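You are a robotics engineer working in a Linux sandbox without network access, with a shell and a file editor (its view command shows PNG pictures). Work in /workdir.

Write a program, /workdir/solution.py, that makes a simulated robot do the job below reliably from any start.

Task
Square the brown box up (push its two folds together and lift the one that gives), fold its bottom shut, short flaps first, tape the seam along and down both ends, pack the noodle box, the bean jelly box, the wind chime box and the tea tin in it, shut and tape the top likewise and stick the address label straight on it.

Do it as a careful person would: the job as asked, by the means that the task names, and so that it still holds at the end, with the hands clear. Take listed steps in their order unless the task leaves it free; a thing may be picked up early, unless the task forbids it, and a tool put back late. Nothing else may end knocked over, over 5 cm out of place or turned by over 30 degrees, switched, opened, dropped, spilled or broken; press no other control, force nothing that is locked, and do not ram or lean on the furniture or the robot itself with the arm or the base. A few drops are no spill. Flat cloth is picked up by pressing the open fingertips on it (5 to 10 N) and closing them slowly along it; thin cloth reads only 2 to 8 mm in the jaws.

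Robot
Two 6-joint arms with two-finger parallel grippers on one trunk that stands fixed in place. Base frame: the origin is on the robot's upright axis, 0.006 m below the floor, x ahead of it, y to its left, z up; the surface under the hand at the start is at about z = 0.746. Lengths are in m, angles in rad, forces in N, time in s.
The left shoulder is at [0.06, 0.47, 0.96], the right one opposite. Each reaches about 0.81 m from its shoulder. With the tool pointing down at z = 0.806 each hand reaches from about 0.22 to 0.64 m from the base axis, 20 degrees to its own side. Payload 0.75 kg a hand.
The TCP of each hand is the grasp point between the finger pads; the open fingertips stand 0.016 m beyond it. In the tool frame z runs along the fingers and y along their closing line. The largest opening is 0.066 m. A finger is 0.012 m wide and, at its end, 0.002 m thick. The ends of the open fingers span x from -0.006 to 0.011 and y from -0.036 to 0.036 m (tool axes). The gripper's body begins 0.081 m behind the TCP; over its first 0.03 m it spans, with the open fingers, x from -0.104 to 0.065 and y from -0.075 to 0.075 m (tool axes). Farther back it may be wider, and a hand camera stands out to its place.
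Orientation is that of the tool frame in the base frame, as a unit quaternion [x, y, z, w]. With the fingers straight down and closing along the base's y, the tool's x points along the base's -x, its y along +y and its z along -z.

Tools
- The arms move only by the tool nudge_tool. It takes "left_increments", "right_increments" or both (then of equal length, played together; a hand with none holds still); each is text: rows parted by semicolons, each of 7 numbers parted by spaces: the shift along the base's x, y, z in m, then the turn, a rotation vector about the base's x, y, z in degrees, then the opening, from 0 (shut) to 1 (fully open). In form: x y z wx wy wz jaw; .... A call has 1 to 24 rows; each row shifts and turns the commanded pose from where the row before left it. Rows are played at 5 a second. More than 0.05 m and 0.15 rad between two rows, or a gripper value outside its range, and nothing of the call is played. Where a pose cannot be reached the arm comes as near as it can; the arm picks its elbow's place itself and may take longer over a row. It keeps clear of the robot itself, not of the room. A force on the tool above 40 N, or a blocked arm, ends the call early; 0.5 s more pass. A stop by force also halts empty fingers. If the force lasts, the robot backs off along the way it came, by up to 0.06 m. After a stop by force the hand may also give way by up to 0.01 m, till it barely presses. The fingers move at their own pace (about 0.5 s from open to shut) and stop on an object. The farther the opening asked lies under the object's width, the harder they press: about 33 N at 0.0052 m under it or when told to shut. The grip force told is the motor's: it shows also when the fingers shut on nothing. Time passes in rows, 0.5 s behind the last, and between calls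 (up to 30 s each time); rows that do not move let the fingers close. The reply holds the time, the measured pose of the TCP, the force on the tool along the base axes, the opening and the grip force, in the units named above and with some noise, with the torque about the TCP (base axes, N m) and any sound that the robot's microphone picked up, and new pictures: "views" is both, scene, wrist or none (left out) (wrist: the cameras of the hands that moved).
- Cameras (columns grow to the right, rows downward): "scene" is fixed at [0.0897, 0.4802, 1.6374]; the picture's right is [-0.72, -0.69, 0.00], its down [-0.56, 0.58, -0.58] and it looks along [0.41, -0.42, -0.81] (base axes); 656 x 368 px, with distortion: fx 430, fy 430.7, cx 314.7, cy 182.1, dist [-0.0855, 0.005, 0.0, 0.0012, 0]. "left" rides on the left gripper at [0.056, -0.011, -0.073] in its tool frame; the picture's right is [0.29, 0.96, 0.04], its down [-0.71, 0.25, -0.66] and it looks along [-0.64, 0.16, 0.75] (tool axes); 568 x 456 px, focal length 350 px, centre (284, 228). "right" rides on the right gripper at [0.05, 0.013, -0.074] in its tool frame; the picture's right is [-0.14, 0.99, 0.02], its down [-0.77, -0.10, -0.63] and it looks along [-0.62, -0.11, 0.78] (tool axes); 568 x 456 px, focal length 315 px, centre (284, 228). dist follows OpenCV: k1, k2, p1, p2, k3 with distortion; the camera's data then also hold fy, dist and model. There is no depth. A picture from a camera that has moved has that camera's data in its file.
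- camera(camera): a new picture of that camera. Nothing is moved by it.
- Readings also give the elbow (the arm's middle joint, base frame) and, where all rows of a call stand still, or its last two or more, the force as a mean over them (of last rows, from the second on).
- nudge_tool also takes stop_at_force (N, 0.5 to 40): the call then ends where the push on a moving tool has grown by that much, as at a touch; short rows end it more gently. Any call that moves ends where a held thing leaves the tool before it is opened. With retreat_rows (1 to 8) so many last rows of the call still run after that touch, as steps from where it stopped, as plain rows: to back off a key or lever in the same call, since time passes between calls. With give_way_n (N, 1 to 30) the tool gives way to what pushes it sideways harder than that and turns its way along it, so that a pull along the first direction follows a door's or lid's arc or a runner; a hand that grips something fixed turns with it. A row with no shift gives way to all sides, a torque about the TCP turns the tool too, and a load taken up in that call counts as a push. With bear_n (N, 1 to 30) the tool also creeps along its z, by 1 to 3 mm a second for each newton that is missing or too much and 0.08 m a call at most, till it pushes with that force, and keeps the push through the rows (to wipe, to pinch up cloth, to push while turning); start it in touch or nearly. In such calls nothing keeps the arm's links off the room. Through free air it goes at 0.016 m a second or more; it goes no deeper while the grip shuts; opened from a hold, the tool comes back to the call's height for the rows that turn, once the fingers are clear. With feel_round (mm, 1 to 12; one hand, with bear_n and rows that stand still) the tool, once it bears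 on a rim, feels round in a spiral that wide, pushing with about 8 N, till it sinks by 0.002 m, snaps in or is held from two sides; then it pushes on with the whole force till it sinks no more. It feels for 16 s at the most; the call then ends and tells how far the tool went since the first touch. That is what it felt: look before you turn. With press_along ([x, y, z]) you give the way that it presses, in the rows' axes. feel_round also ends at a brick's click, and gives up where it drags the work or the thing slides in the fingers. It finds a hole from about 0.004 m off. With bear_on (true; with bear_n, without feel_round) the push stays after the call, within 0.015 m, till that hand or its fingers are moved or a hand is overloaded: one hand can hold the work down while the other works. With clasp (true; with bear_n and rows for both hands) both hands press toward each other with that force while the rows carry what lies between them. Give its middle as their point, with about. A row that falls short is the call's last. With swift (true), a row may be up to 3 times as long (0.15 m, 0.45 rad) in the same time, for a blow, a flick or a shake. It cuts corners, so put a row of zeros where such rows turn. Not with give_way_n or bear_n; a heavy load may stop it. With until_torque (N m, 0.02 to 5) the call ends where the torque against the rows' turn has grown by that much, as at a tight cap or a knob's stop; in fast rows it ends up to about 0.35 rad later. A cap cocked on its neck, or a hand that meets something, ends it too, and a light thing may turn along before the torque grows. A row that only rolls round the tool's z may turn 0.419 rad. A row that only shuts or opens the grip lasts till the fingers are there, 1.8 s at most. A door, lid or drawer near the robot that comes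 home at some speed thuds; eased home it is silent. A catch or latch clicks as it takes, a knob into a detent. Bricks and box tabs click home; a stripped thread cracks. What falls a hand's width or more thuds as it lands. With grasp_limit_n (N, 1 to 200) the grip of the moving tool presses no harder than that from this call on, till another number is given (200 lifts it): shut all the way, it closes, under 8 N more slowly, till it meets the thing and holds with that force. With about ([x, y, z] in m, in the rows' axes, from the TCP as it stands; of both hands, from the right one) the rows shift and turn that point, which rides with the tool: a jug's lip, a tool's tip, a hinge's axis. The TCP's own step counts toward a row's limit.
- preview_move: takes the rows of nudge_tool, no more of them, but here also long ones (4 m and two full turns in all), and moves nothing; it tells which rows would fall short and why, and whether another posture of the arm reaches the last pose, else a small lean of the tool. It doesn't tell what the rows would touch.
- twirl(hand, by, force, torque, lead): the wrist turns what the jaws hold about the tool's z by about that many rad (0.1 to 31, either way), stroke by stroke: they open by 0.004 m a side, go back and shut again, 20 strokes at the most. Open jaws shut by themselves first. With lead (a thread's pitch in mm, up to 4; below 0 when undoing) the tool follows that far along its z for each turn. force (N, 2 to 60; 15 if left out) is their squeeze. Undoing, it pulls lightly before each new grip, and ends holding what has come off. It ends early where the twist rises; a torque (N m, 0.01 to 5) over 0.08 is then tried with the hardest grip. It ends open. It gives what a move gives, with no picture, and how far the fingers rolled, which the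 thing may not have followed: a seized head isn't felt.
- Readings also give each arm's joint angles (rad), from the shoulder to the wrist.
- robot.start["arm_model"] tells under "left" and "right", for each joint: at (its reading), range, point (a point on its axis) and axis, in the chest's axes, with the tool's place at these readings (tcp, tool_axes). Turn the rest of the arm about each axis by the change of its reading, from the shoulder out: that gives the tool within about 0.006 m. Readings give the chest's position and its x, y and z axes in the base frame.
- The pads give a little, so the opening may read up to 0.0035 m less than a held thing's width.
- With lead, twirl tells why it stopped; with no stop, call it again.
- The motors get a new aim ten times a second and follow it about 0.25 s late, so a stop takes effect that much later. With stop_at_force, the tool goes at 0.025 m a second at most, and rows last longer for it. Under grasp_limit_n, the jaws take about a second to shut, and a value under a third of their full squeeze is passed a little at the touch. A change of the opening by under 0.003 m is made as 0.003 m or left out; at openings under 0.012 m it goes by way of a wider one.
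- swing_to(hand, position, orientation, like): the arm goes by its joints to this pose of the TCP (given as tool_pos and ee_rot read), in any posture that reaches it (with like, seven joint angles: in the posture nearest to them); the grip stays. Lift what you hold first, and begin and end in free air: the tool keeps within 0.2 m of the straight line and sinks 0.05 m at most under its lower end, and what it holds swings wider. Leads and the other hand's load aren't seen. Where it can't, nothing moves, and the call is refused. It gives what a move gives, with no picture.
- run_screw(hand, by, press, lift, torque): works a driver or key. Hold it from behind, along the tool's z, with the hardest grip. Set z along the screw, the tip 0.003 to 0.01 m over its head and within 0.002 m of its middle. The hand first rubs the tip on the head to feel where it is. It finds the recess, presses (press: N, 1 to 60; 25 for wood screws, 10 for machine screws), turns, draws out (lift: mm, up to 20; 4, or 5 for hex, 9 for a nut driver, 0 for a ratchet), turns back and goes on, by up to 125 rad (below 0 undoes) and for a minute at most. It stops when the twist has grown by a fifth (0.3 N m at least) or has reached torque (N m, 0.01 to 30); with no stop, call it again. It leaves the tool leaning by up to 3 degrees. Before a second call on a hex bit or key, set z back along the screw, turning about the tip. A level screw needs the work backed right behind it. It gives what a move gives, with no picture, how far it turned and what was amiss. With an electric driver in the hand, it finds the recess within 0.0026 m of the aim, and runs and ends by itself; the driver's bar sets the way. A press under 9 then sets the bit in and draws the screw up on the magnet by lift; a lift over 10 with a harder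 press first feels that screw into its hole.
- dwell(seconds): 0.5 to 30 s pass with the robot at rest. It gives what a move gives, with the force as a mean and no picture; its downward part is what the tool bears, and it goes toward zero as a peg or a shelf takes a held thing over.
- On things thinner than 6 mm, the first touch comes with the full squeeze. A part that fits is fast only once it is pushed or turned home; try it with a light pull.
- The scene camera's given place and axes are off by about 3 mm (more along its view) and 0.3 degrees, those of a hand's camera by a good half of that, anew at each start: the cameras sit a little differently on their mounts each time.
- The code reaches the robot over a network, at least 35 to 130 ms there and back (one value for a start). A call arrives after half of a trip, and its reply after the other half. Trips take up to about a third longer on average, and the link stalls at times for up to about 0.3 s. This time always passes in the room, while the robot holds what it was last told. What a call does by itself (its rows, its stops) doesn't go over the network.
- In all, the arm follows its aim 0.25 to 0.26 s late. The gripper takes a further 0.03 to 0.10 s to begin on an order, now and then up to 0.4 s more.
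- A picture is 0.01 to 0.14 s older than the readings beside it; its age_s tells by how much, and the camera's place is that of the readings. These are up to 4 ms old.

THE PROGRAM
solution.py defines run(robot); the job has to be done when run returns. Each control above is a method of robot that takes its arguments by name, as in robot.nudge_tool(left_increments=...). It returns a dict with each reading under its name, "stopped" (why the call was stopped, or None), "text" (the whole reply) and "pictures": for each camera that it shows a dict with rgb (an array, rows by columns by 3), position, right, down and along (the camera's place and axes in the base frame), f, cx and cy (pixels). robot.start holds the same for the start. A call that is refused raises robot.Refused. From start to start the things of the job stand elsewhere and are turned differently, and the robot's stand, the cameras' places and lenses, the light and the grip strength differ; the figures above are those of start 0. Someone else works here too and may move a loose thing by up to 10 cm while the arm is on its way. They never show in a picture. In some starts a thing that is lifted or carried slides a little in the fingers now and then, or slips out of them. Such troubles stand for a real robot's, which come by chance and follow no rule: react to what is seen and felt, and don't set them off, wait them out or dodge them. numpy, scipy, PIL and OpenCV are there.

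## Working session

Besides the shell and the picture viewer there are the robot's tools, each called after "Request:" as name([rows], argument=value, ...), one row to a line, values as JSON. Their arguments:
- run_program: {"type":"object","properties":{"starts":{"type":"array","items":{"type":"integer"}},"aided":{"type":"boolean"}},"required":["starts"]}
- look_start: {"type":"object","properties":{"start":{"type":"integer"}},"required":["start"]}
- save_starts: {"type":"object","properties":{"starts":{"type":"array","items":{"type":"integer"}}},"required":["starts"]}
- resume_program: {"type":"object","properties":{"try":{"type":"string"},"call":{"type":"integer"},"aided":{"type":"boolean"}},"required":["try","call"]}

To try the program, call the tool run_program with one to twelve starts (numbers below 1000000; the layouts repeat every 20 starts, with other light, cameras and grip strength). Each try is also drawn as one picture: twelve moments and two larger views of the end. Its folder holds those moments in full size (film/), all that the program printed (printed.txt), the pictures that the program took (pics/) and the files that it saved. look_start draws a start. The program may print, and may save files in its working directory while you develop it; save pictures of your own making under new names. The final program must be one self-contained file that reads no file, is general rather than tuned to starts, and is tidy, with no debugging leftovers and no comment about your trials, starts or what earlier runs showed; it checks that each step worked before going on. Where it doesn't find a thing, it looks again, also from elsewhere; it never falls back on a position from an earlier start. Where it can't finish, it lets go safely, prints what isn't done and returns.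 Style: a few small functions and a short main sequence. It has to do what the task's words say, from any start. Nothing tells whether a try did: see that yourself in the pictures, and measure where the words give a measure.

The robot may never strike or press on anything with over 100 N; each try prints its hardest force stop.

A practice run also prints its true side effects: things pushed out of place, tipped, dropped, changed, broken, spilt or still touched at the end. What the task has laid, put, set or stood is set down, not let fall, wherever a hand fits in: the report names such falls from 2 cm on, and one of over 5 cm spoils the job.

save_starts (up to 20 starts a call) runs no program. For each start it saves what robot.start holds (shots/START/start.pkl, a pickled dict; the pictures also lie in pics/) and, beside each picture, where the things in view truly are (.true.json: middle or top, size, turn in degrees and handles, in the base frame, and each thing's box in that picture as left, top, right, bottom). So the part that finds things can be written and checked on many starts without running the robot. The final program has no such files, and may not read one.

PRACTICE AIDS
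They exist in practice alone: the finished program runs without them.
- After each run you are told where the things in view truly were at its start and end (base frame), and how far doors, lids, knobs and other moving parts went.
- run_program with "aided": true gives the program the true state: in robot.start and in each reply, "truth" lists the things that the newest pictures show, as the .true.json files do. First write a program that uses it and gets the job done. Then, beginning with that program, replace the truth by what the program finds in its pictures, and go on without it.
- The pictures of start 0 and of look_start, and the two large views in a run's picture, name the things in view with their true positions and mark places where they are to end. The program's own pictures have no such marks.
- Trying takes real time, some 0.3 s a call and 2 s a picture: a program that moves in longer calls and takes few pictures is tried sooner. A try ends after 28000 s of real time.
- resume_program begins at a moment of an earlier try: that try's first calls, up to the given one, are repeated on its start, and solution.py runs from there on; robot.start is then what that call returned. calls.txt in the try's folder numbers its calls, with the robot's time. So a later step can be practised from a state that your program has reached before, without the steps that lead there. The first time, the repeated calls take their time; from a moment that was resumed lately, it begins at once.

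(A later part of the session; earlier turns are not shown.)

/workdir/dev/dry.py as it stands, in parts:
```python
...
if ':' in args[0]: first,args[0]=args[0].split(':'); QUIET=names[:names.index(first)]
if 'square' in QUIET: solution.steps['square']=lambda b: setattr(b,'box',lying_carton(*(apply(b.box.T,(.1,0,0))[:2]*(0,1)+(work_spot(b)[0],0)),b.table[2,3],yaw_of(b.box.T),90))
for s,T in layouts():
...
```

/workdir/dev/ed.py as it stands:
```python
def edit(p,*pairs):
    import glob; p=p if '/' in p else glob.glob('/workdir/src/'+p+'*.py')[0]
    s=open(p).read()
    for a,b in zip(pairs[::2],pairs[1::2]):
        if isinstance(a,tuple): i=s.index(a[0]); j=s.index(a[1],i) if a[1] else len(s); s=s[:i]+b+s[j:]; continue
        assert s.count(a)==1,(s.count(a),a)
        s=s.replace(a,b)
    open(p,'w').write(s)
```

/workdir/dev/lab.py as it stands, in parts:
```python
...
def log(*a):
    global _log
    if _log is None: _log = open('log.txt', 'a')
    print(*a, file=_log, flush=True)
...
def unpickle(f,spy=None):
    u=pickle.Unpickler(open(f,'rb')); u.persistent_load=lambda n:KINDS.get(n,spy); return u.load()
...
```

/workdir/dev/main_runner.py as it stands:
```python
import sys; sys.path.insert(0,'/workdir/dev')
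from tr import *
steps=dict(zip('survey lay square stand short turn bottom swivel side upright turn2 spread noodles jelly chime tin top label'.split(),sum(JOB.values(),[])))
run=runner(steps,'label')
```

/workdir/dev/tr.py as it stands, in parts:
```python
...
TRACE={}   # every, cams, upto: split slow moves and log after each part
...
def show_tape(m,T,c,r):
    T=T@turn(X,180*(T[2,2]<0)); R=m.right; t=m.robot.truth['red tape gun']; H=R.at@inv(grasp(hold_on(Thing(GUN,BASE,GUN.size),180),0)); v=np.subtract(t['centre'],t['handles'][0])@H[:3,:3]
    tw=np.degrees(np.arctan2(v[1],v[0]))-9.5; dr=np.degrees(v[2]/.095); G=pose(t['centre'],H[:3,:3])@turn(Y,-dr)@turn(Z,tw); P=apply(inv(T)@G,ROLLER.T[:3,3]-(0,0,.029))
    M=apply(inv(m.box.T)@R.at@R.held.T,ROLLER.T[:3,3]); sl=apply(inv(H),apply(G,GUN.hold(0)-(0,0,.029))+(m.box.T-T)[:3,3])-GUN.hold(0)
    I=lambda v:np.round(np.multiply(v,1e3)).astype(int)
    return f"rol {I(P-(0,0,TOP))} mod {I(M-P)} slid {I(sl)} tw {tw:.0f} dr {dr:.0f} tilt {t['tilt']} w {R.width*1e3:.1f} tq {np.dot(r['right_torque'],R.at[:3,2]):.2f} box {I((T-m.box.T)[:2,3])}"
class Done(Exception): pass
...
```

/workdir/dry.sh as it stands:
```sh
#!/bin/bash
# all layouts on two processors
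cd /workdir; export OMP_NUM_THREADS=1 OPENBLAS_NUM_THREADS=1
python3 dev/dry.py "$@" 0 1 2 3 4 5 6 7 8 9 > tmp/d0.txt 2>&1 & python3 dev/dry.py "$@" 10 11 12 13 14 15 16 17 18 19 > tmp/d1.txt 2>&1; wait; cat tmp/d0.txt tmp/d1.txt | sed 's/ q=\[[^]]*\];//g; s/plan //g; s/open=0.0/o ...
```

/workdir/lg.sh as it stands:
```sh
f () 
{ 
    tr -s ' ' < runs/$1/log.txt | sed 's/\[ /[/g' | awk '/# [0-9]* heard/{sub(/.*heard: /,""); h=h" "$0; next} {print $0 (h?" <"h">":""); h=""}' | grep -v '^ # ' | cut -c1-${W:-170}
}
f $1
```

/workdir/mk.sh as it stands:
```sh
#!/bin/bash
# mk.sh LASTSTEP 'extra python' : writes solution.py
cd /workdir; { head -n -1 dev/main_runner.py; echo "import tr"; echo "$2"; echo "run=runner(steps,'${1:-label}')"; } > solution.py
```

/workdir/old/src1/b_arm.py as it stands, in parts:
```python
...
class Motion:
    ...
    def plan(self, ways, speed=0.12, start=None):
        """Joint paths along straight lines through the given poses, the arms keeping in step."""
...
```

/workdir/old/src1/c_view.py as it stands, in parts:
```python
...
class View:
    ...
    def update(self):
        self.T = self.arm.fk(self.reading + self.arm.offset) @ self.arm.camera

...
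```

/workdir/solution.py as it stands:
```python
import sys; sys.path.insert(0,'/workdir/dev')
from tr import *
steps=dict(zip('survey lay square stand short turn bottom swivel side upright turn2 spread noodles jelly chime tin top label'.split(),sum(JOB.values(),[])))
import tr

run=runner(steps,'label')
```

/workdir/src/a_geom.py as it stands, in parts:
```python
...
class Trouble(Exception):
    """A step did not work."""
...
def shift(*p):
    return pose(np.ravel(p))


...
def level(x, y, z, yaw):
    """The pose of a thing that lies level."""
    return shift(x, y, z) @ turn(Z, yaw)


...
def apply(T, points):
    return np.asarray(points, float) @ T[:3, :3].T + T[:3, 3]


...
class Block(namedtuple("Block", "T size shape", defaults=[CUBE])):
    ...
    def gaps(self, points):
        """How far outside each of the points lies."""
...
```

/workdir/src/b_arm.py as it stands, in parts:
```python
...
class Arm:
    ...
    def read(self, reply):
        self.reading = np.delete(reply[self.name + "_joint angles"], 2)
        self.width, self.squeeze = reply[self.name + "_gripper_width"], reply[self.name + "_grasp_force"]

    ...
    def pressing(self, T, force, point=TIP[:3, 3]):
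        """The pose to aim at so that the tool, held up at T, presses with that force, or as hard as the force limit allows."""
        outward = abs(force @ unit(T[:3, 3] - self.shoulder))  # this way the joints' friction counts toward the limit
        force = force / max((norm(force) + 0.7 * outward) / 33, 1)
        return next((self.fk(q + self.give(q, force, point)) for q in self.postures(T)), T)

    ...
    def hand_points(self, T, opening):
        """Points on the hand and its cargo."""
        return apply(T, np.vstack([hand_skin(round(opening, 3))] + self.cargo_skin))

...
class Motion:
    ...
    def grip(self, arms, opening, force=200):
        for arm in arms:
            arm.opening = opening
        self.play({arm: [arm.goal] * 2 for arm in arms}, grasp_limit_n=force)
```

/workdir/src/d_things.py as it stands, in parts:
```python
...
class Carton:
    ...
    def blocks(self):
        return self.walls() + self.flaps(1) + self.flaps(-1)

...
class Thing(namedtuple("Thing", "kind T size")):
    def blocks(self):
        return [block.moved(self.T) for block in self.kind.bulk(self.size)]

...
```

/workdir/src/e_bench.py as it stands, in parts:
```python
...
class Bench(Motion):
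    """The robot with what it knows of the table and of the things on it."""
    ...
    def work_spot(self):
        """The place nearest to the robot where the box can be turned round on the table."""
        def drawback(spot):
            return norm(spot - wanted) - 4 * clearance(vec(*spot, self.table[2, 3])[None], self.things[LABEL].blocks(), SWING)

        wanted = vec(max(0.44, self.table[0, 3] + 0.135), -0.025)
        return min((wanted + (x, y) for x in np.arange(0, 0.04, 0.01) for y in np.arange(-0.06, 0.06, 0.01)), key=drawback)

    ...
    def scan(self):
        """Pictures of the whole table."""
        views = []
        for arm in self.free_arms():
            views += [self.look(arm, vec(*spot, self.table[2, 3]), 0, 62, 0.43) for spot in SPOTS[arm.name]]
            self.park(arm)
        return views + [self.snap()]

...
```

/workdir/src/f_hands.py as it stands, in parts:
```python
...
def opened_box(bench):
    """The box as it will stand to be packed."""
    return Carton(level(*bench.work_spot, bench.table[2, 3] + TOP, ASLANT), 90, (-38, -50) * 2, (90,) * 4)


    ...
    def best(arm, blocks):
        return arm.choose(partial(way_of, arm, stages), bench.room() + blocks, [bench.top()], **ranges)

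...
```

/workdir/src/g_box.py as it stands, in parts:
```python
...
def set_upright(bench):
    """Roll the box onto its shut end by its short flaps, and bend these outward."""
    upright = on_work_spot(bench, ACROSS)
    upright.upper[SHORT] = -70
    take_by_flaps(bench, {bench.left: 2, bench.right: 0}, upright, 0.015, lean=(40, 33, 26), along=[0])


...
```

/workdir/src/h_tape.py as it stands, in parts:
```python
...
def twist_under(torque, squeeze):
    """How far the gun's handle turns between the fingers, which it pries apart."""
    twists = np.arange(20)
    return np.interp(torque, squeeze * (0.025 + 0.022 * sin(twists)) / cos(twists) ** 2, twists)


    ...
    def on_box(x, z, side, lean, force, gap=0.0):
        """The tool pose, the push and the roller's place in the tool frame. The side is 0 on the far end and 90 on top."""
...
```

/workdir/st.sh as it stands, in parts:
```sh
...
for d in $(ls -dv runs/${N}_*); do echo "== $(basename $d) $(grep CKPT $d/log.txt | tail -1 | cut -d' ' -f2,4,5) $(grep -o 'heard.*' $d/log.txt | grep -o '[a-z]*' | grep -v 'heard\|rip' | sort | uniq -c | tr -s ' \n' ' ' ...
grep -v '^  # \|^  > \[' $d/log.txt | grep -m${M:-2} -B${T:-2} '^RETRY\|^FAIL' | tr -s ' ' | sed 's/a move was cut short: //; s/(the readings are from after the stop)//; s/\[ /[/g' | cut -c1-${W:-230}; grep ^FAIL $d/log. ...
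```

```bash
cd /workdir; for s in 0 2; do echo == $s; W=190 ./lg.sh 149_start$s | sed -n '/CKPT shut1/,/CKPT bottom/p;/CKPT shut2/,/CKPT top/p' | grep -v "locate \|close " | sed 's/a move was cut short: //; s/ b\[.*//' | cut -c1-150; done
```

```text
== 0
CKPT shut1 149_start0 239 t=475
 hold [68, 68, 22] [0.1 -0.6 -1.4 0.4 -1.4 -0.8]
 hold [60, 57, 13] [0.7 -0.8 0.6 0.5 0.4 -0.8]
 hold [54, 51, 50] [8.7 -1.1 -2.2 0. -2.5 -0.6] < rip, rip>
 > landed 0.0084 < rip>
 > hold [-0.002 0. 0.001] < rip rip>
 box [79, 79] moved [-0. 1.] 0 c=92 [90 90 90 91] err [1. 1. 0.] 0.6 c=92
 > [0.54 0.49 0.46 0.45 0.46 0.42 0.42 0.44]
 > [0.16 0.15 0.17 0.15 0.14 0.16 0.15 0.15]
 > [0.55 0.54 0.52 0.53 0.55 0.53 0.53 0.53 0.53 0.54 0.54 0.55 0.53 0.54 0.54 0.53 0.52 0.52 0.51 0.53 0.54 0.66]
CKPT bottom 149_start0 313 t=636
CKPT shut2 149_start0 563 t=1103
 hold [76, 76, 22] [0.2 -0.1 -1.2 0.2 -0.5 -0.1]
 hold [49, 58, 14] [6.3 -0.4 -1.8 -0.2 0.6 0.4]
 hold [49, 54, 19] [15.5 -1.2 -1.7 0.1 0.8 -0.5] < rip, rip>
 > landed 0.0063 < rip>
 > hold [-0.003 -0.002 -0.001] < rip rip>
RETRY 612 Trouble('the tape gun is stuck') seal_top:10>tape_seam:174>run_tape:151>roll:112 < rip, rip, rip rip, rip, rip rip, rip rip>
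 box [83, 83] moved [9. -7.] 2 c=88 [90 91 90 90] err [0. 1. 2.] 0.7 c=92
 > hold [-0.003 -0.002 -0.002]
 box [92] moved [-0. -0.] -0 c=89 [90 90 90 90] err [0. 1. 2.] 0.6 c=92
CKPT shut2 149_start0 678 t=1320
 hold [80, 36, 27] [-6.1 -0.9 0.3 0.2 -3.1 -0.8]
 hold [64, 63, 49] [-6. -0.5 0.1 -0.2 -2.9 -0.2]
 hold [47, 46, 47] [3.1 -0.8 -1.5 0.1 -8.7 -0.7] < rip>
 > landed 0.0064 < snap, rip>
 > hold [-0.002 -0.002 -0.002] < rip rip>
 box [85] moved [-0. 0.] 0 c=89 [90 90 90 90] err [-0. 1. 2.] 0.7 c=92
 > [0.26 0.25 0.23 0.23 0.22 0.24 0.23 0.23]
 > [0.18 0.17 0.15 0.16 0.15 0.15 0.16 0.15]
 > [0.57 0.55 0.57 0.57 0.55 0.55 0.57 0.57 0.57 0.56 0.57 0.55 0.56 0.56 0.55 0.55 0.55 0.54 0.54 0.52 0.55 0.59]
CKPT top 149_start0 754 t=1484
== 2
CKPT shut1 149_start2 239 t=494
 ! 262 out of reach
 hold [80, 72, 32] [3.5 0.1 -2.1 -1.3 -0.6 -1.4]
 hold [58, 56, 19] [5. 0.1 -3.7 -0.3 -0.5 -0.6]
 hold [57, 57, 19] [5.9 0.3 -4.3 -0.7 -1.6 -1.1] < rip>
 > landed 0.0085 < rip>
 > hold [0.002 -0. -0.001] < rip rip>
 box [88] moved [11. -6.] 1 c=92 [90 91 90 90] err [-5. -1. 2.] -0.6 c=92
 > [0.76 0.74 0.7 0.67 0.66 0.65 0.62 0.61]
 > [0.16 0.18 0.09 0.04 0.03 0.02 0.02 0.02]
 > [0.77 0.78 0.77 0.8 0.77 0.77 0.78 0.78 0.78 0.76 0.77 0.76 0.75 0.75 0.74 0.74 0.74 0.74 0.73 0.72 0.71 0.84]
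RETRY 320 Trouble('the tape does not lie all along the seam') seal_bottom:5>tape_seam:179
 box [88] moved [0. -0.] 0 c=92 [87 94 91 87] err [-5. -1. 2.] -0.6 c=92
 > hold [0. -0. -0.003]
 box [92] moved [1. 1.] 0 c=92 [90 89 90 90] err [-4. -0. 2.] -0.7 c=92
CKPT shut1 149_start2 375 t=746
 hold [73, 76, 39] [-0.1 -0.8 -2.4 -0.2 -3.9 -1.1]
 hold [59, 59, 19] [1.6 0.1 -3.6 -0.5 -2.4 -0.8]
 hold [60, 61, 21] [2.6 0.2 -3.9 -1.2 -2.8 -1.3] < rip>
 > landed 0.0082 < rip>
 > hold [0.002 0. -0.001] < rip rip>
 box [81, 82] moved [-0. -1.] -0 c=92 [90 89 90 90] err [-4. -1. 2.] -0.8 c=92
 > [0.76 0.73 0.71 0.67 0.67 0.65 0.64 0.62]
 > [0.14 0.15 0.17 0.15 0.15 0.14 0.14 0.15]
 > [0.78 0.78 0.78 0.8 0.79 0.79 0.78 0.78 0.78 0.77 0.78 0.77 0.77 0.76 0.75 0.73 0.74 0.73 0.73 0.73 0.71 0.84]
CKPT bottom 149_start2 454 t=913
CKPT shut2 149_start2 712 t=1405
 hold [75, 70, 29] [0.4 -0. -4.3 -1.1 -1.9 -1. ]
 hold [59, 58, 22] [1.3 0.5 -5.1 -0.6 -1.5 -0.8]
 hold [63, 63, 24] [2.2 0.3 -5.7 -1.6 -1.9 -1.3] < rip>
 > landed 0.0071 < rip>
 > hold [0.001 0.001 -0.004] < rip rip>
RETRY 760 Trouble('the tape gun is stuck') seal_top:10>tape_seam:174>run_tape:151>roll:112 < rip, rip, rip rip, rip, rip rip, rip rip>
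 ! 776 out of reach
 box [80, 80] moved [8. -5.] 1 c=88 [90 91 90 90] err [-4. -2. 4.] -0.6 c=92
 > hold [-0.001 0.001 -0.004]
 box [82, 86] moved [-0. -0.] 0 c=88 [90 90 90 90] err [-4. -2. 4.] -0.5 c=92
CKPT shut2 149_start2 830 t=1636
 hold [61, 67, 27] [-0. -1.1 -3.7 -0.1 -2.8 -0.9]
 hold [57, 55, 18] [2.8 -0.2 -6.5 -0.6 0.2 -0.8]
 hold [56, 49, 22] [4.1 0.4 -6.9 -0.5 -0.4 -1.4] < rip>
 > landed 0.0054 < rip>
RETRY 875 Trouble('the tape gun is stuck') seal_top:10>tape_seam:174>run_tape:148>roll:112 < rip>
 box [80, 80] moved [-4. 3.] -0 c=88 [90 92 90 91] err [-4. -2. 4.] -0.7 c=92
 > hold [-0. 0.002 -0.004]
 box [82, 82] moved [-1. 0.] 0 c=89 [90 90 90 90] err [-5. -1. 4.] -0.6 c=92
CKPT shut2 149_start2 940 t=1834
 hold [63, 35, 48] [-0.3 -0.9 -4. -0.1 -0.4 -0.5]
 hold [55, 39, 16] [2.3 -0.1 -6.6 -0.8 0.5 -0.8]
 hold [47, 45, 20] [2.1 -0.2 -6.5 -0.2 -0.1 -1.3] < rip, rip>
 > landed 0.0073 < rip>
 > hold [-0.001 0.001 -0.003] < rip rip>
RETRY 993 Trouble('the tape gun is stuck') seal_top:10>tape_seam:174>run_tape:151>roll:112 < rip, rip rip, rip, rip rip, rip rip>
 ! 1009 out of reach
FAIL Trouble('the tape gun is stuck') persist:42>seal_top:10>tape_seam:174>run_tape:151>roll:112
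```

```bash
cd /workdir && cat > dev/x_tp.py <<'E'
import tr
from tr import *
old=lab.run_tape
def rt(b):
    r=b.reach
    def reach(*a):
        r(*a); del b.reach; TRACE.update(every=9,upto=40,show=show_tape,cams=('scene','left'))
    b.reach=reach
    try: old(b)
    finally: TRACE.clear()
    if STOP: raise Trouble('done')
STOP=True
lab.run_tape=rt
E
./mk.sh top 'tr.PERSIST=False; import x_tp'; (W=200 timeout 1500 ./dry.sh side:upright > tmp/dry_up.txt 2>&1 &) ; sleep 1
```

```text
(no output)
```

Request:
resume_program(try="149_start2", call=712, aided=true)

```text
start 2: the program ran to its end; ended at 1532 s after 89 calls; force stops 0; side effects: gift box front top is still touched; gift gun is still touched; picture: runs/151_start2/film.png
truly, at the start (base frame, m): brown box middle [0.487, -0.015, 0.735], turned -111.0 degrees; noodle box middle [0.429, 0.162, 0.75], turned -96.0 degrees; brown box inside top [0.446, 0.001, 0.817], turned -111.0 degrees; bean jelly box middle [0.382, 0.293, 0.749], turned 29.0 degrees; wind chime box middle [0.638, 0.335, 0.762], turned 141.0 degrees; tea tin middle [0.292, -0.268, 0.768], turned -104.0 degrees; address label middle [0.606, 0.189, 0.808], turned -100.0 degrees; brown box back bottom flap middle [0.345, -0.132, 0.745], turned to 0.0 degrees (shut 90.0, open 0.0); brown box back wall middle [0.431, -0.164, 0.745], turned to 178.0 degrees (shut 90.0, open 0.0); brown box front bottom flap middle [0.402, 0.017, 0.735], turned to 0.0 degrees (shut 90.0, open 0.0); brown box right wall middle [0.418, -0.198, 0.738], turned to 2.0 degrees (shut 90.0, open 0.0); brown box left bottom flap middle [0.418, 0.049, 0.742], turned to 0.0 degrees (shut 90.0, open 0.0); brown box left wall middle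 [0.5, 0.018, 0.742], turned to 2.0 degrees (shut 90.0, open 0.0); brown box back top flap middle [0.516, -0.197, 0.745], turned to 0.0 degrees (shut 90.0, open 0.0); brown box right top flap middle [0.5, -0.228, 0.738], turned to -0.0 degrees (shut 90.0, open 0.0); brown box front top flap middle [0.573, -0.047, 0.735], turned to 0.0 degrees (shut 90.0, open 0.0)
truly, at the end (base frame, m): brown box middle [0.495, 0.039, 0.786], turned -37.0 degrees; address label middle [0.606, 0.189, 0.808], turned -100.0 degrees; brown box front top flap middle [0.47, 0.007, 0.836], turned to 90.2 degrees (shut 90.0, open 0.0); red tape gun middle [0.278, 0.1, 1.06], turned -39.0 degrees; brown box left top flap middle [0.381, 0.02, 0.832], turned to 90.0 degrees (shut 90.0, open 0.0); brown box back top flap middle [0.416, -0.055, 0.836], turned to 90.2 degrees (shut 90.0, open 0.0); brown box right top flap middle [0.505, -0.069, 0.832], turned to 90.0 degrees (shut 90.0, open 0.0); brown box right wall middle [0.536, -0.095, 0.786], turned to 92.2 degrees (shut 90.0, open 0.0); brown box back wall middle [0.391, -0.088, 0.786], turned to 87.8 degrees (shut 90.0, open 0.0); label feeder middle [0.631, 0.185, 0.771], turned -100.0 degrees; box leaflet middle [0.819, -0.159, 0.866], turned -92.0 degrees
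truly, parts that move: brown box back bottom flap turns from 90 (shut) to 0 (open) degrees: 0 at the start, 0 to 90.3 on the way, 90 at the end; brown box back wall turns from 90 (shut) to 0 (open) degrees: 178 at the start, 45 to 178 on the way, 87.8 at the end; brown box front bottom flap turns from 90 (shut) to 0 (open) degrees: 0 at the start, -0.8 to 90.3 on the way, 90 at the end; brown box right wall turns from 90 (shut) to 0 (open) degrees: 2 at the start, 2 to 135 on the way, 92.2 at the end; brown box left bottom flap turns from 90 (shut) to 0 (open) degrees: 0 at the start, 0 to 147.9 on the way, 89.7 at the end; brown box left wall turns from 90 (shut) to 0 (open) degrees: 2 at the start, 2 to 135 on the way, 92.2 at the end; brown box back top flap turns from 90 (shut) to 0 (open) degrees: 0 at the start, -86.7 to 90.4 on the way, 90.2 at the end; brown box right top flap turns from 90 (shut) to 0 (open) degrees: -0 at the start, -68.6 to 104.1 on the way, 90 at the end
```

```bash
cd /workdir && W=200 ./lg.sh 151_start2 | grep -v "locate\|close"; cat tmp/dry_up.txt
```

```text
CKPT shut2 151_start2 713 t=1406
 hold [73, 47, 37] [-0.4 -0.2 -5.2 -1. -2.2 -1.1]
 hold [57, 55, 21] [1.4 -0.4 -6.3 -0.6 -1.1 -0.8]
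 3/3 #744 rol [146 3 -49] mod [-6 -2 -1] slid [-1 2 3] tw 1 dr -1 tilt 90 w 21.7 tq 0.01 box [5 1]
 3/3 #748 rol [128 6 0] mod [-11 -2 1] slid [0 2 3] tw 3 dr -1 tilt 91 w 22.0 tq -0.31 box [5 1] < rip rip>
 2/2 #752 rol [140 2 20] mod [-7 -3 0] slid [0 2 3] tw 2 dr -1 tilt 91 w 21.7 tq 0.13 box [5 1]
 hold [56, 62, 24] [2.3 0.9 -6.9 -1.6 -1.8 -1.3]
 2/2 #761 rol [115 1 17] mod [-7 -1 -2] slid [-1 2 4] tw 1 dr -1 tilt 90 w 21.7 tq 0.05 box [5 1]
 1/1 #765 rol [115 2 9] mod [-6 -2 -3] slid [-1 2 3] tw 1 dr -2 tilt 89 w 21.7 tq 0.17 box [5 1]
 > landed 0.0062
 2/2 #769 rol [88 -2 9] mod [-5 1 -2] slid [-1 2 4] tw 1 dr -1 tilt 89 w 21.7 tq 0.15 box [5 1] < rip>
 1/1 #773 rol [82 -2 9] mod [-6 0 -3] slid [-1 2 4] tw 1 dr -1 tilt 89 w 21.7 tq 0.15 box [5 1] < rip>
 1/1 #777 rol [82 -2 9] mod [-6 0 -3] slid [-1 2 4] tw 1 dr -1 tilt 89 w 21.7 tq 0.12 box [5 1]
 1/1 #782 rol [82 -2 9] mod [-6 0 -2] slid [-1 2 4] tw 1 dr -1 tilt 89 w 21.7 tq 0.16 box [5 1]
 > hold [0.003 0.001 -0.003]
 4/4 #788 rol [-106 -1 11] mod [-4 -1 -8] slid [-2 5 7] tw 1 dr -2 tilt 89 w 21.7 tq -0.33 box [5 1] < rip, rip rip, rip, rip rip, rip>
 3/3 #792 rol [-132 2 -11] mod [-2 -2 -8] slid [-1 5 7] tw 1 dr -2 tilt 90 w 21.7 tq 0.25 box [5 1]
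 2/2 #796 rol [-132 -3 -47] mod [14 6 5] slid [-2 4 7] tw -6 dr 1 tilt 90 w 22.8 tq 0.71 box [5 1] < rip, rip>
 3/3 #801 rol [-189 -3 71] mod [11 3 -3] slid [-3 5 7] tw -4 dr -0 tilt 89 w 22.7 tq 0.15 box [5 1] < snap>
FAIL Trouble('done') tape_seam:174
0 11 FAIL [square] name 'work_spot' is not defined @
1 14 [lay]|bring wind chim [0.36 0.48]|to [0.4 0.4]|FAIL [square] name 'work_spot' is not defined @
2 15 [lay]|bring noodle bo [0.43 0.16]|to [0.48 0.32]|FAIL [square] name 'work_spot' is not defined @
3 19 [lay]|bring noodle bo [0.46 0.13]|to [0.41 0.45]|FAIL [square] name 'work_spot' is not defined @
4 11 FAIL [square] name 'work_spot' is not defined @
5 15 [lay]|bring bean jell [0.36 0.15]|to [0.33 0.47]|FAIL [square] name 'work_spot' is not defined @
6 15 [lay]|bring noodle bo [0.39 0.17]|to [0.46 0.5 ]|FAIL [square] name 'work_spot' is not defined @
7 10 FAIL [square] name 'work_spot' is not defined @
8 11 FAIL [square] name 'work_spot' is not defined @
9 12 FAIL [square] name 'work_spot' is not defined @
10 11 FAIL [square] name 'work_spot' is not defined @
11 11 FAIL [square] name 'work_spot' is not defined @
12 12 FAIL [square] name 'work_spot' is not defined @
13 11 FAIL [square] name 'work_spot' is not defined @
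14 14 [lay]|bring wind chim [0.63 0.42]|to [0.46 0.5 ]|FAIL [square] name 'work_spot' is not defined @
15 11 FAIL [square] name 'work_spot' is not defined @
16 11 FAIL [square] name 'work_spot' is not defined @
17 28 [lay]|bring bean jell [0.64 0.08]|left 1.20 o6 spin=180 pitc=38 roll=0 alon=-0.033  (card 25@1 s 1.06@1/5 gap 14@1)|to [0.38 0.49]|FAIL [square] name 'work_spot' is not defined @
18 18 FAIL [square] name 'work_spot' is not defined @
19 11 FAIL [square] name 'work_spot' is not defined @
```

```bash
cd /workdir && sed -i 's/work_spot(b)\[0\]/b.work_spot[0]/' dev/dry.py && sed -i 's/ w {R.width\*1e3:.1f} tq/ w {R.width*1e3:.1f} sq {R.squeeze:.0f} tq/' dev/tr.py && cat > dev/tq.py <<'E'
"""tq.py RUNS: torque about the tool's z through each taping"""
import sys; sys.path.insert(0,'/workdir/dev')
from lab import *
for d in sorted(sum((glob.glob('/workdir/runs/'+a) for a in sys.argv[1:]),[])):
    try: b=unpickle(d+'/scan.pkl')[1]
    except Exception: continue
    R={int(float(l.split()[0])):np.array(l.split(),float) for l in open(d+'/readings.txt')}; a=b.right
    H={int(m[1]):m[2].count('rip') for m in re.finditer(r'# (\d+) heard: (.*)',open(d+'/log.txt').read())}
    F=sorted(int(f[-12:-9]) for f in glob.glob(d+'/fit_???_hold.pkl'))
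    for n,m in zip(F,F[1:]):
        if not any(n<k<m for k in H) or m-n>14: continue
        s=''
        for k in range(n-4,m):
            if k in R:
                w=R[k][15:]; a.reading=np.delete(w[:7],2); s+=' %.2f'%(w[10:13]@a.at[:3,2])+'*'*H.get(k,0)
        print(d.split('/')[-1],n,s)
E
python3 dev/tq.py '149_*' '139_*' '136_*'; ./mk.sh top 'tr.PERSIST=False; import x_tp'; sed -i 's/every=9,upto=40/every=1,upto=8/' dev/x_tp.py
```

```text
136_start10 362  0.08 0.13 0.07 0.00 -0.88** 0.12 0.18 0.17 0.18
136_start10 464  0.18 0.19 0.19 -0.02 -0.95** -0.76 0.13* 0.15 0.16 0.11 0.17
136_start10 568  0.21 0.21 0.20 -0.01 -0.96** -0.70 0.14 0.11 -0.02 -0.01 -0.05
136_start11 236  0.08 0.02 -0.01 -0.01 -0.67** -0.34 0.13 0.14 0.10 0.14 0.16
136_start11 559  -0.01 0.00 0.01 0.05 -0.66** 0.10 0.11 0.08 0.07
136_start6 241  0.12 0.17 0.15 0.03 -1.01** 0.14 0.15 0.13 0.08
136_start6 400  0.16 0.18 0.16 0.01 -1.04** 0.10 0.05 0.09 0.01
136_start8 218  0.05 -0.01 0.04 0.02 -0.91** 0.13 0.13 0.12 0.11
136_start8 567  0.01 0.03 0.05 0.05 -0.92** 0.12 0.11 0.10 0.14
136_start9 340  -0.05 -0.05 -0.01 0.02 -0.92** 0.16 0.13 0.18 0.13
136_start9 446  0.09 0.07 0.07 0.03 -0.88** 0.16 0.17 0.11 0.14
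139_start10 229  -0.04 0.00 -0.03 -0.01 -0.90** -0.87 0.14 -0.07 0.00 -0.01
139_start10 578  -0.03 0.04 0.06 0.04 -1.10** -0.06* 0.15 -0.00 0.00 0.01
139_start12 244  -0.04 0.00 -0.02 -0.02 -0.67** 0.15 0.13 0.15 0.13
139_start12 562  -0.03 -0.04 0.01 -0.02 -0.74** 0.10 0.08 0.11 0.11
139_start13 332  0.13 0.10 0.10 -0.06 -0.59** 0.15 0.11 0.12 0.19
139_start13 653  -0.05 -0.07 -0.02 -0.01 0.02 -0.49* 0.12* 0.13 0.15 0.15
139_start9 264  -0.02 -0.03 -0.01 0.04 -0.90** 0.14 0.15 0.14 0.13
139_start9 618  -0.01 -0.02 -0.01 0.02 -1.10** 0.14* 0.11 0.18 0.12
149_start0 266  0.00 -0.04 -0.04 0.01 -0.77** 0.10 -0.06 -0.02 -0.03
149_start0 590  -0.06 -0.04 -0.09 0.02 -0.95** 0.10 0.13 0.12 0.12
149_start0 707  0.15 0.12 0.13 0.04 -0.99* 0.11 0.09 0.07 0.03
149_start1 344  -0.07 -0.07 -0.08 0.00 -0.81** 0.21 0.18 0.18 0.14
149_start1 693  -0.02 0.03 0.01 0.04 -1.02** 0.15 0.13 0.18 0.17
149_start2 274  -0.00 -0.06 -0.01 0.06 -0.51 0.14* 0.16 0.18 0.16
149_start2 407  0.12 0.09 0.10 0.06 -0.50* 0.17 0.14 0.16 0.13
149_start2 740  0.16 0.10 0.08 -0.00 -0.40* 0.14 0.14 0.17 0.18
149_start2 864  -0.00 0.01 0.00 0.04 -0.40* 0.18 0.18 0.18 0.19
149_start2 973  0.10 0.11 0.07 0.01 -0.27** 0.17 0.14 0.12 0.20
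149_start3 248  0.05 0.06 0.01 -0.01 -0.84** 0.13 0.17 0.15 0.16
149_start3 603  0.01 0.03 0.00 0.02 -0.93** 0.16 0.12 0.16 0.17
149_start4 248  -0.02 -0.05 0.00 -0.05 -0.70** 0.14 0.17 0.16 0.14
```

Request:
resume_program(try="149_start2", call=712, aided=true)

```text
start 2: the program ran to its end; ended at 1485 s after 63 calls; force stops 0; side effects: gift box back top is still touched; gift box front top is still touched; gift gun is still touched; picture: runs/152_start2/film.png
truly, at the start (base frame, m): brown box middle [0.487, -0.015, 0.735], turned -111.0 degrees; noodle box middle [0.429, 0.162, 0.75], turned -96.0 degrees; brown box inside top [0.446, 0.001, 0.817], turned -111.0 degrees; bean jelly box middle [0.382, 0.293, 0.749], turned 29.0 degrees; wind chime box middle [0.638, 0.335, 0.762], turned 141.0 degrees; tea tin middle [0.292, -0.268, 0.768], turned -104.0 degrees; address label middle [0.606, 0.189, 0.808], turned -100.0 degrees; brown box back bottom flap middle [0.345, -0.132, 0.745], turned to 0.0 degrees (shut 90.0, open 0.0); brown box back wall middle [0.431, -0.164, 0.745], turned to 178.0 degrees (shut 90.0, open 0.0); brown box front bottom flap middle [0.402, 0.017, 0.735], turned to 0.0 degrees (shut 90.0, open 0.0); brown box right wall middle [0.418, -0.198, 0.738], turned to 2.0 degrees (shut 90.0, open 0.0); brown box left bottom flap middle [0.418, 0.049, 0.742], turned to 0.0 degrees (shut 90.0, open 0.0); brown box left wall middle [0.5, 0.018, 0.742], turned to 2.0 degrees (shut 90.0, open 0.0); brown box back top flap middle [0.516, -0.197, 0.745], turned to 0.0 degrees (shut 90.0, open 0.0); brown box right top flap middle [0.5, -0.228, 0.738], turned to -0.0 degrees (shut 90.0, open 0.0); brown box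 front top flap middle [0.573, -0.047, 0.735], turned to 0.0 degrees (shut 90.0, open 0.0)
truly, at the end (base frame, m): address label middle [0.606, 0.189, 0.808], turned -100.0 degrees; brown box back top flap middle [0.416, -0.055, 0.836], turned to 90.3 degrees (shut 90.0, open 0.0); brown box front top flap middle [0.47, 0.007, 0.836], turned to 90.3 degrees (shut 90.0, open 0.0); brown box left top flap middle [0.381, 0.02, 0.832], turned to 90.0 degrees (shut 90.0, open 0.0); red tape gun middle [0.598, -0.142, 0.999], turned 128.0 degrees; brown box back wall middle [0.391, -0.088, 0.786], turned to 87.8 degrees (shut 90.0, open 0.0); brown box right wall middle [0.536, -0.095, 0.786], turned to 92.2 degrees (shut 90.0, open 0.0); label feeder middle [0.631, 0.185, 0.771], turned -100.0 degrees; box leaflet middle [0.819, -0.159, 0.866], turned -92.0 degrees
truly, parts that move: brown box back bottom flap turns from 90 (shut) to 0 (open) degrees: 0 at the start, 0 to 0 on the way, 0 at the end; brown box back wall turns from 90 (shut) to 0 (open) degrees: 178 at the start, 87.8 to 178 on the way, 87.8 at the end; brown box front bottom flap turns from 90 (shut) to 0 (open) degrees: 0 at the start, 0 to 0 on the way, 0 at the end; brown box right wall turns from 90 (shut) to 0 (open) degrees: 2 at the start, 2 to 92.2 on the way, 92.2 at the end; brown box left bottom flap turns from 90 (shut) to 0 (open) degrees: 0 at the start, 0 to 0 on the way, 0 at the end; brown box left wall turns from 90 (shut) to 0 (open) degrees: 2 at the start, 2 to 92.2 on the way, 92.2 at the end; brown box back top flap turns from 90 (shut) to 0 (open) degrees: 0 at the start, 0 to 90.3 on the way, 90.3 at the end; brown box right top flap turns from 90 (shut) to 0 (open) degrees: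 -0 at the start, -0 to 90 on the way, 90 at the end
```

```bash
cd /workdir && W=200 ./lg.sh 152_start2 | grep -v "locate\|close"; ./mk.sh; (W=200 timeout 2500 ./dry.sh side:upright > tmp/dry_up.txt 2>&1 &) ; sleep 5
```

```text
loaded /workdir/ckpt/1406.0_1.2777_1.1536_7.2320.pkl 1404.8_1.2777_1.1537_7.2320
CKPT shut2 152_start2 714 t=1406
 hold [73, 36, 46] [1.4 -0.5 -4.5 -0.9 -0.2 -0.8]
 hold [54, 55, 26] [2.7 0.8 -6.4 -0.7 0.4 -0.7]
 1/3 #745 rol [169 2 45] mod [-7 -3 -2] slid [0 3 3] tw 1 dr -0 tilt 90 w 21.7 sq 29 tq -0.01 box [5 1]
 2/3 #749 rol [158 2 -52] mod [-5 -2 -1] slid [1 1 3] tw 1 dr 0 tilt 90 w 21.7 sq 30 tq 0.01 box [5 1]
 3/3 #753 rol [145 2 -49] mod [-4 -3 -2] slid [0 2 3] tw 1 dr -0 tilt 90 w 21.7 sq 30 tq 0.06 box [5 1]
 1/3 #758 rol [132 4 -48] mod [-12 -2 2] slid [2 1 3] tw 4 dr 0 tilt 90 w 22.1 sq 30 tq -0.85 box [5 1] < rip>
 2/3 #763 rol [133 3 -27] mod [-15 -1 2] slid [0 2 4] tw 4 dr 0 tilt 90 w 22.3 sq 30 tq -0.59 box [5 1] < rip>
 3/3 #767 rol [128 5 1] mod [-15 -1 3] slid [1 2 4] tw 4 dr 1 tilt 91 w 22.3 sq 30 tq -0.31 box [5 1] < rip>
 1/2 #772 rol [138 1 -3] mod [-6 -2 1] slid [2 2 4] tw 1 dr 0 tilt 90 w 21.7 sq 30 tq 0.23 box [5 1]
 2/2 #776 rol [142 4 18] mod [-8 -4 2] slid [3 2 3] tw 2 dr -0 tilt 91 w 21.7 sq 30 tq 0.16 box [5 1]
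FAIL Trouble('trace over') tape_seam:174>run_tape:143>roll:107>go:336
```

```bash
cd /workdir/dev && python3 - <<'E'
from ed import edit
edit('h','''        twist = twist_under(0.172 * force * (side == 0), arm.squeeze)
''','''        twist = max(twist_under(0.172 * force, arm.squeeze), 5) if force and side == 0 else 0
''',
('        while lead < 0.025:','    def up(lean)'),'''        for _ in range(3):
            bench.go(arm, *(shift(lead * ahead) @ arm.pressing(*on_box(*stage)) for stage in stages), speed=0.03)
            lag = (apply(T, point) - apply(arm.at, point)) @ ahead
            if lag < (0.012 if ahead[2] < -0.9 else 0.005):
                return
            lead, stages = min(lead + lag, 0.02), stages[-1:]
        if lag > 0.02:
            raise Trouble("the tape gun is stuck")

''',
'''for z in np.linspace(-DOWN_ENDS, -0.005, 3)],''','''for z in [-DOWN_ENDS] * 3 + [-0.027, -0.005]],''',
'''    bench.grip([arm], 0, 24)
''','','''    bench.grip([arm], 0)
    check_gun''','''    check_gun''')
E
cd ..; sleep 240; cat tmp/dry_up.txt | sed 's/\[lay\]|bring[^|]*|to[^|]*//'
```

```text
0 16 
1 19 
2 20 
3 24 
4 17 [side]|slide gun|by [-0.02  0.  ]
5 22 |[side]|left 1.85 o56 slan=75 (card 25@13 s 0.00@0/17 gap -1@15)|[upright]|left 1.54 o4 spin=1 lean=26 alon=0 (card 15@2 s 0.42@10/11 gap 0@9)
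6 22 
7 17 [side]|left 1.41 o56 slan=75 (card 25@13 s 0.00@0/17 gap 1@15)|[upright]|left 1.28 o4 spin=1 lean=26 alon=0 (card 15@2 s 0.38@10/11 gap 2@9)
8 18 [upright]|aside tea tin [ 0.51 -0.3 ]|to [ 0.41 -0.28]
9 17 
10 18 
11 15 
12 17 
13 15 
14 19 
15 16 
16 17 
17 34 [lay]|bring bean jell [0.64 0.08]|left 1.20 o6 spin=180 pitc=38 roll=0 alon=-0.033  (card 25@1 s 1.06@1/5 gap 14@1)|to [0.38 0.49]
18 23 
19 17 [side]|left 0.91 o56 slan=50 (card 27@11 s 0.12@13/17 gap 4@15)|[upright]|left 1.22 o4 spin=1 lean=26 alon=0 (card 15@2 s 0.39@10/11 gap 2@9)
```

```bash
cd /workdir && cat >> dev/dry_more.py <<'E'
if os.environ.get('WHERE'):
    _re=Bench.reach
    def re_(b,arm,plan):
        if plan.cost>.7 and plan.q is not None:
            P=np.array([arm.hand_points(T,plan.opening) for T in plan.way]); best=min(((k.gaps(np.vstack(P)).min(),k.gaps(np.vstack(P)).argmin(),t) for t in b.things.values() for k in t.blocks()),key=lambda v:v[0])
            i,j=np.unravel_index(best[1],P.shape[:2]); OUT.append(f"{best[2].kind.name[:7]} at {apply(inv(best[2].T),P[i,j]).round(3)} tool {apply(inv(plan.way[i]),P[i,j]).round(3)} spot {b.work_spot.round(3)}")
        _re(b,arm,plan)
    Bench.reach=re_
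E
WHERE=1 python3 dev/dry.py +side:upright 5 7 19 | tr '|' '\n' | grep -v "^plan"
```

```text
5 t=74 cpu=2 [side] 
 address at [ 0.039 -0.043  0.071] tool [ 0.056  0.03  -0.11 ] spot [ 0.44  -0.025] 
 plan left 1.85 open=0.056 slan=75 (card 25@13 strain 0.00@0/17 d=0.322 q=[ 0.4  0.4  2.2 -1.  -1.2 -0.8]; gap -1@15) 
 [upright] 
 address at [ 0.031 -0.048  0.076] tool [-0.02   0.075 -0.084] spot [ 0.44  -0.025] 
 plan left 1.54 open=0.04 spin=1 lean=26 alon=0 (card 15@2 strain 0.42@10/11 d=0.531 q=[0.4 0.7 1.2 0.7 1.6 0.1]; gap 0@9)
7 t=74 cpu=2 [side] 
 address at [ 0.031 -0.06   0.067] tool [ 0.056  0.03  -0.067] spot [ 0.44  -0.025] 
 plan left 1.41 open=0.056 slan=75 (card 25@13 strain 0.00@0/17 d=0.322 q=[ 0.4  0.4  2.2 -1.  -1.3 -0.9]; gap 1@15) 
 [upright] 
 address at [-0.021 -0.061  0.076] tool [-0.02   0.075 -0.084] spot [ 0.44  -0.025] 
 plan left 1.28 open=0.04 spin=1 lean=26 alon=0 (card 15@2 strain 0.38@10/11 d=0.529 q=[0.4 0.7 1.2 0.7 1.5 0.1]; gap 2@9)
19 t=74 cpu=2 [side] 
 address at [ 0.048 -0.028  0.079] tool [ 0.035  0.04  -0.126] spot [ 0.44  -0.025] 
 plan left 0.91 open=0.056 slan=50 (card 27@11 strain 0.12@13/17 d=0.485 q=[ 0.4  0.9  1.5 -1.4 -1.3  1.4]; gap 4@15) 
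 [upright] 
 address at [ 0.053 -0.034  0.076] tool [-0.02   0.075 -0.084] spot [ 0.44  -0.025] 
 plan left 1.22 open=0.04 spin=1 lean=26 alon=0 (card 15@2 strain 0.39@10/11 d=0.530 q=[0.4 0.7 1.2 0.7 1.6 0.1]; gap 2@9)
```

```bash
cd /workdir && sed -i 's/max(0.44, self.table\[0, 3\] + 0.135)/max(0.42, self.table[0, 3] + 0.135)/' src/e_bench.py && export OMP_NUM_THREADS=1 OPENBLAS_NUM_THREADS=1; (python3 dev/dry.py stand:top 5 6 7 10 > tmp/d0.txt 2>&1 & python3 dev/dry.py stand:top 11 15 17 19 > tmp/d1.txt 2>&1; wait); cat tmp/d0.txt tmp/d1.txt | sed 's/ q=\[[^]]*\];//g; s/plan //g; s/open=0.0/o/g; s/t=[0-9]* cpu=//; s/ | /|/g; s/strain/s/g; s/gap 30@0//g; s/card 30@0//g; s/\[lay\]|bring[^|]*|to[^|]*//' | cut -c1-600
```

```text
5 39 |[bottom]|[upright]|left 1.43 o4 spin=1 lean=33 alon=0 (card 12@1 s 0.46@10/11 d=0.535 gap 1@9)|[chime]|left 0.72 o66 spin=0 pitc=10 roll=0 alon=0  (card 8@4 s 0.80@3/5 d=0.560 gap 24@4)|[top]
6 41 |[stand]|slide gun|by [-0.04  -0.069]|[bottom]|[chime]|left 0.83 o66 spin=0 pitc=10 roll=0 alon=0  (card 7@4 s 0.79@3/5 d=0.560 gap 24@4)|[top]
7 39 |[bottom]|[upright]|left 1.74 o4 spin=1 lean=33 alon=0 (card 12@1 s 0.43@10/11 d=0.532 gap -1@0)|[chime]|left 0.75 o66 spin=0 pitc=10 roll=0 alon=0  (card 7@4 s 0.78@3/5 d=0.558 gap 24@4)|[top]
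10 35 [stand]|slide gun|by [ 0.03  -0.004]|[bottom]|[top]
11 34 [bottom]|[top]
15 34 [bottom]|[chime]|left 0.82 o66 spin=0 pitc=10 roll=12 alon=0  (card 7@4 s 0.81@3/5 d=0.561 gap 11@1)|[top]
17 54 [lay]|bring bean jell [0.64 0.08]|left 1.20 o6 spin=180 pitc=38 roll=0 alon=-0.033  (card 25@1 s 1.06@1/5 d=0.579 gap 14@1)|to [0.38 0.49]|[bottom]|[tin]|right 0.75 o6 spin=60 pitc=20 roll=0 alon=0  (card 7@4 s 0.71@3/5 d=0.553 gap 17@4)|[top]
19 33 [bottom]|[upright]|left 1.17 o4 spin=1 lean=33 alon=0 (card 12@1 s 0.44@10/11 d=0.533 gap 2@0)|[jelly]|left 1.14 o53 spin=180 pitc=25 roll=12 alon=0  (card 10@4 s 0.46@3/5 d=0.534 gap 3@1)|[top]
```

```bash
cd /workdir/dev && python3 - <<'E'
from ed import edit
edit('g','level(x + 0.04, y, 0, ACROSS)','level(max(x + 0.04, 0.47), y, 0, ACROSS)','lean=(40, 33, 26), along=[0]','lean=(40, 35, 30, 25), along=[0]')
E
cd ..; export OMP_NUM_THREADS=1 OPENBLAS_NUM_THREADS=1; (python3 dev/dry.py +side:upright 5 6 7 10 > tmp/d0.txt 2>&1 & python3 dev/dry.py +side:upright 11 15 17 19 > tmp/d1.txt 2>&1; wait); cat tmp/d0.txt tmp/d1.txt | sed 's/ q=\[[^]]*\];//g; s/plan //g; s/open=0.0/o/g; s/t=[0-9]* cpu=//; s/ | /|/g; s/strain/s/g; s/gap 30@0//g; s/card 30@0//g' | cut -c1-300
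```

```text
5 2 [side]|left 0.93 o56 slan=75 (card 30@13 s 0.00@0/17 d=0.304 gap 4@15)|[upright]|left 1.15 o4 spin=1 lean=30 alon=0 (card 15@1 s 0.34@10/11 d=0.526 gap 2@9)
6 2 
7 2 [upright]|left 1.07 o4 spin=1 lean=35 alon=0 (card 10@1 s 0.51@10/11 d=0.539 gap 3@9)
10 2 
11 2 
15 2 
17 2 
19 2 [upright]|left 1.04 o4 spin=1 lean=35 alon=0 (card 10@1 s 0.52@10/11 d=0.539 gap 3@9)
```

```bash
cd /workdir && sed -i 's/upright.upper\[SHORT\] = -70/upright.upper[SHORT] = -66/' src/g_box.py && sed -i 's/(-38, -50) \* 2/(-36, -50) * 2/' src/f_hands.py && ./mk.sh
```

```text
(no output)
```

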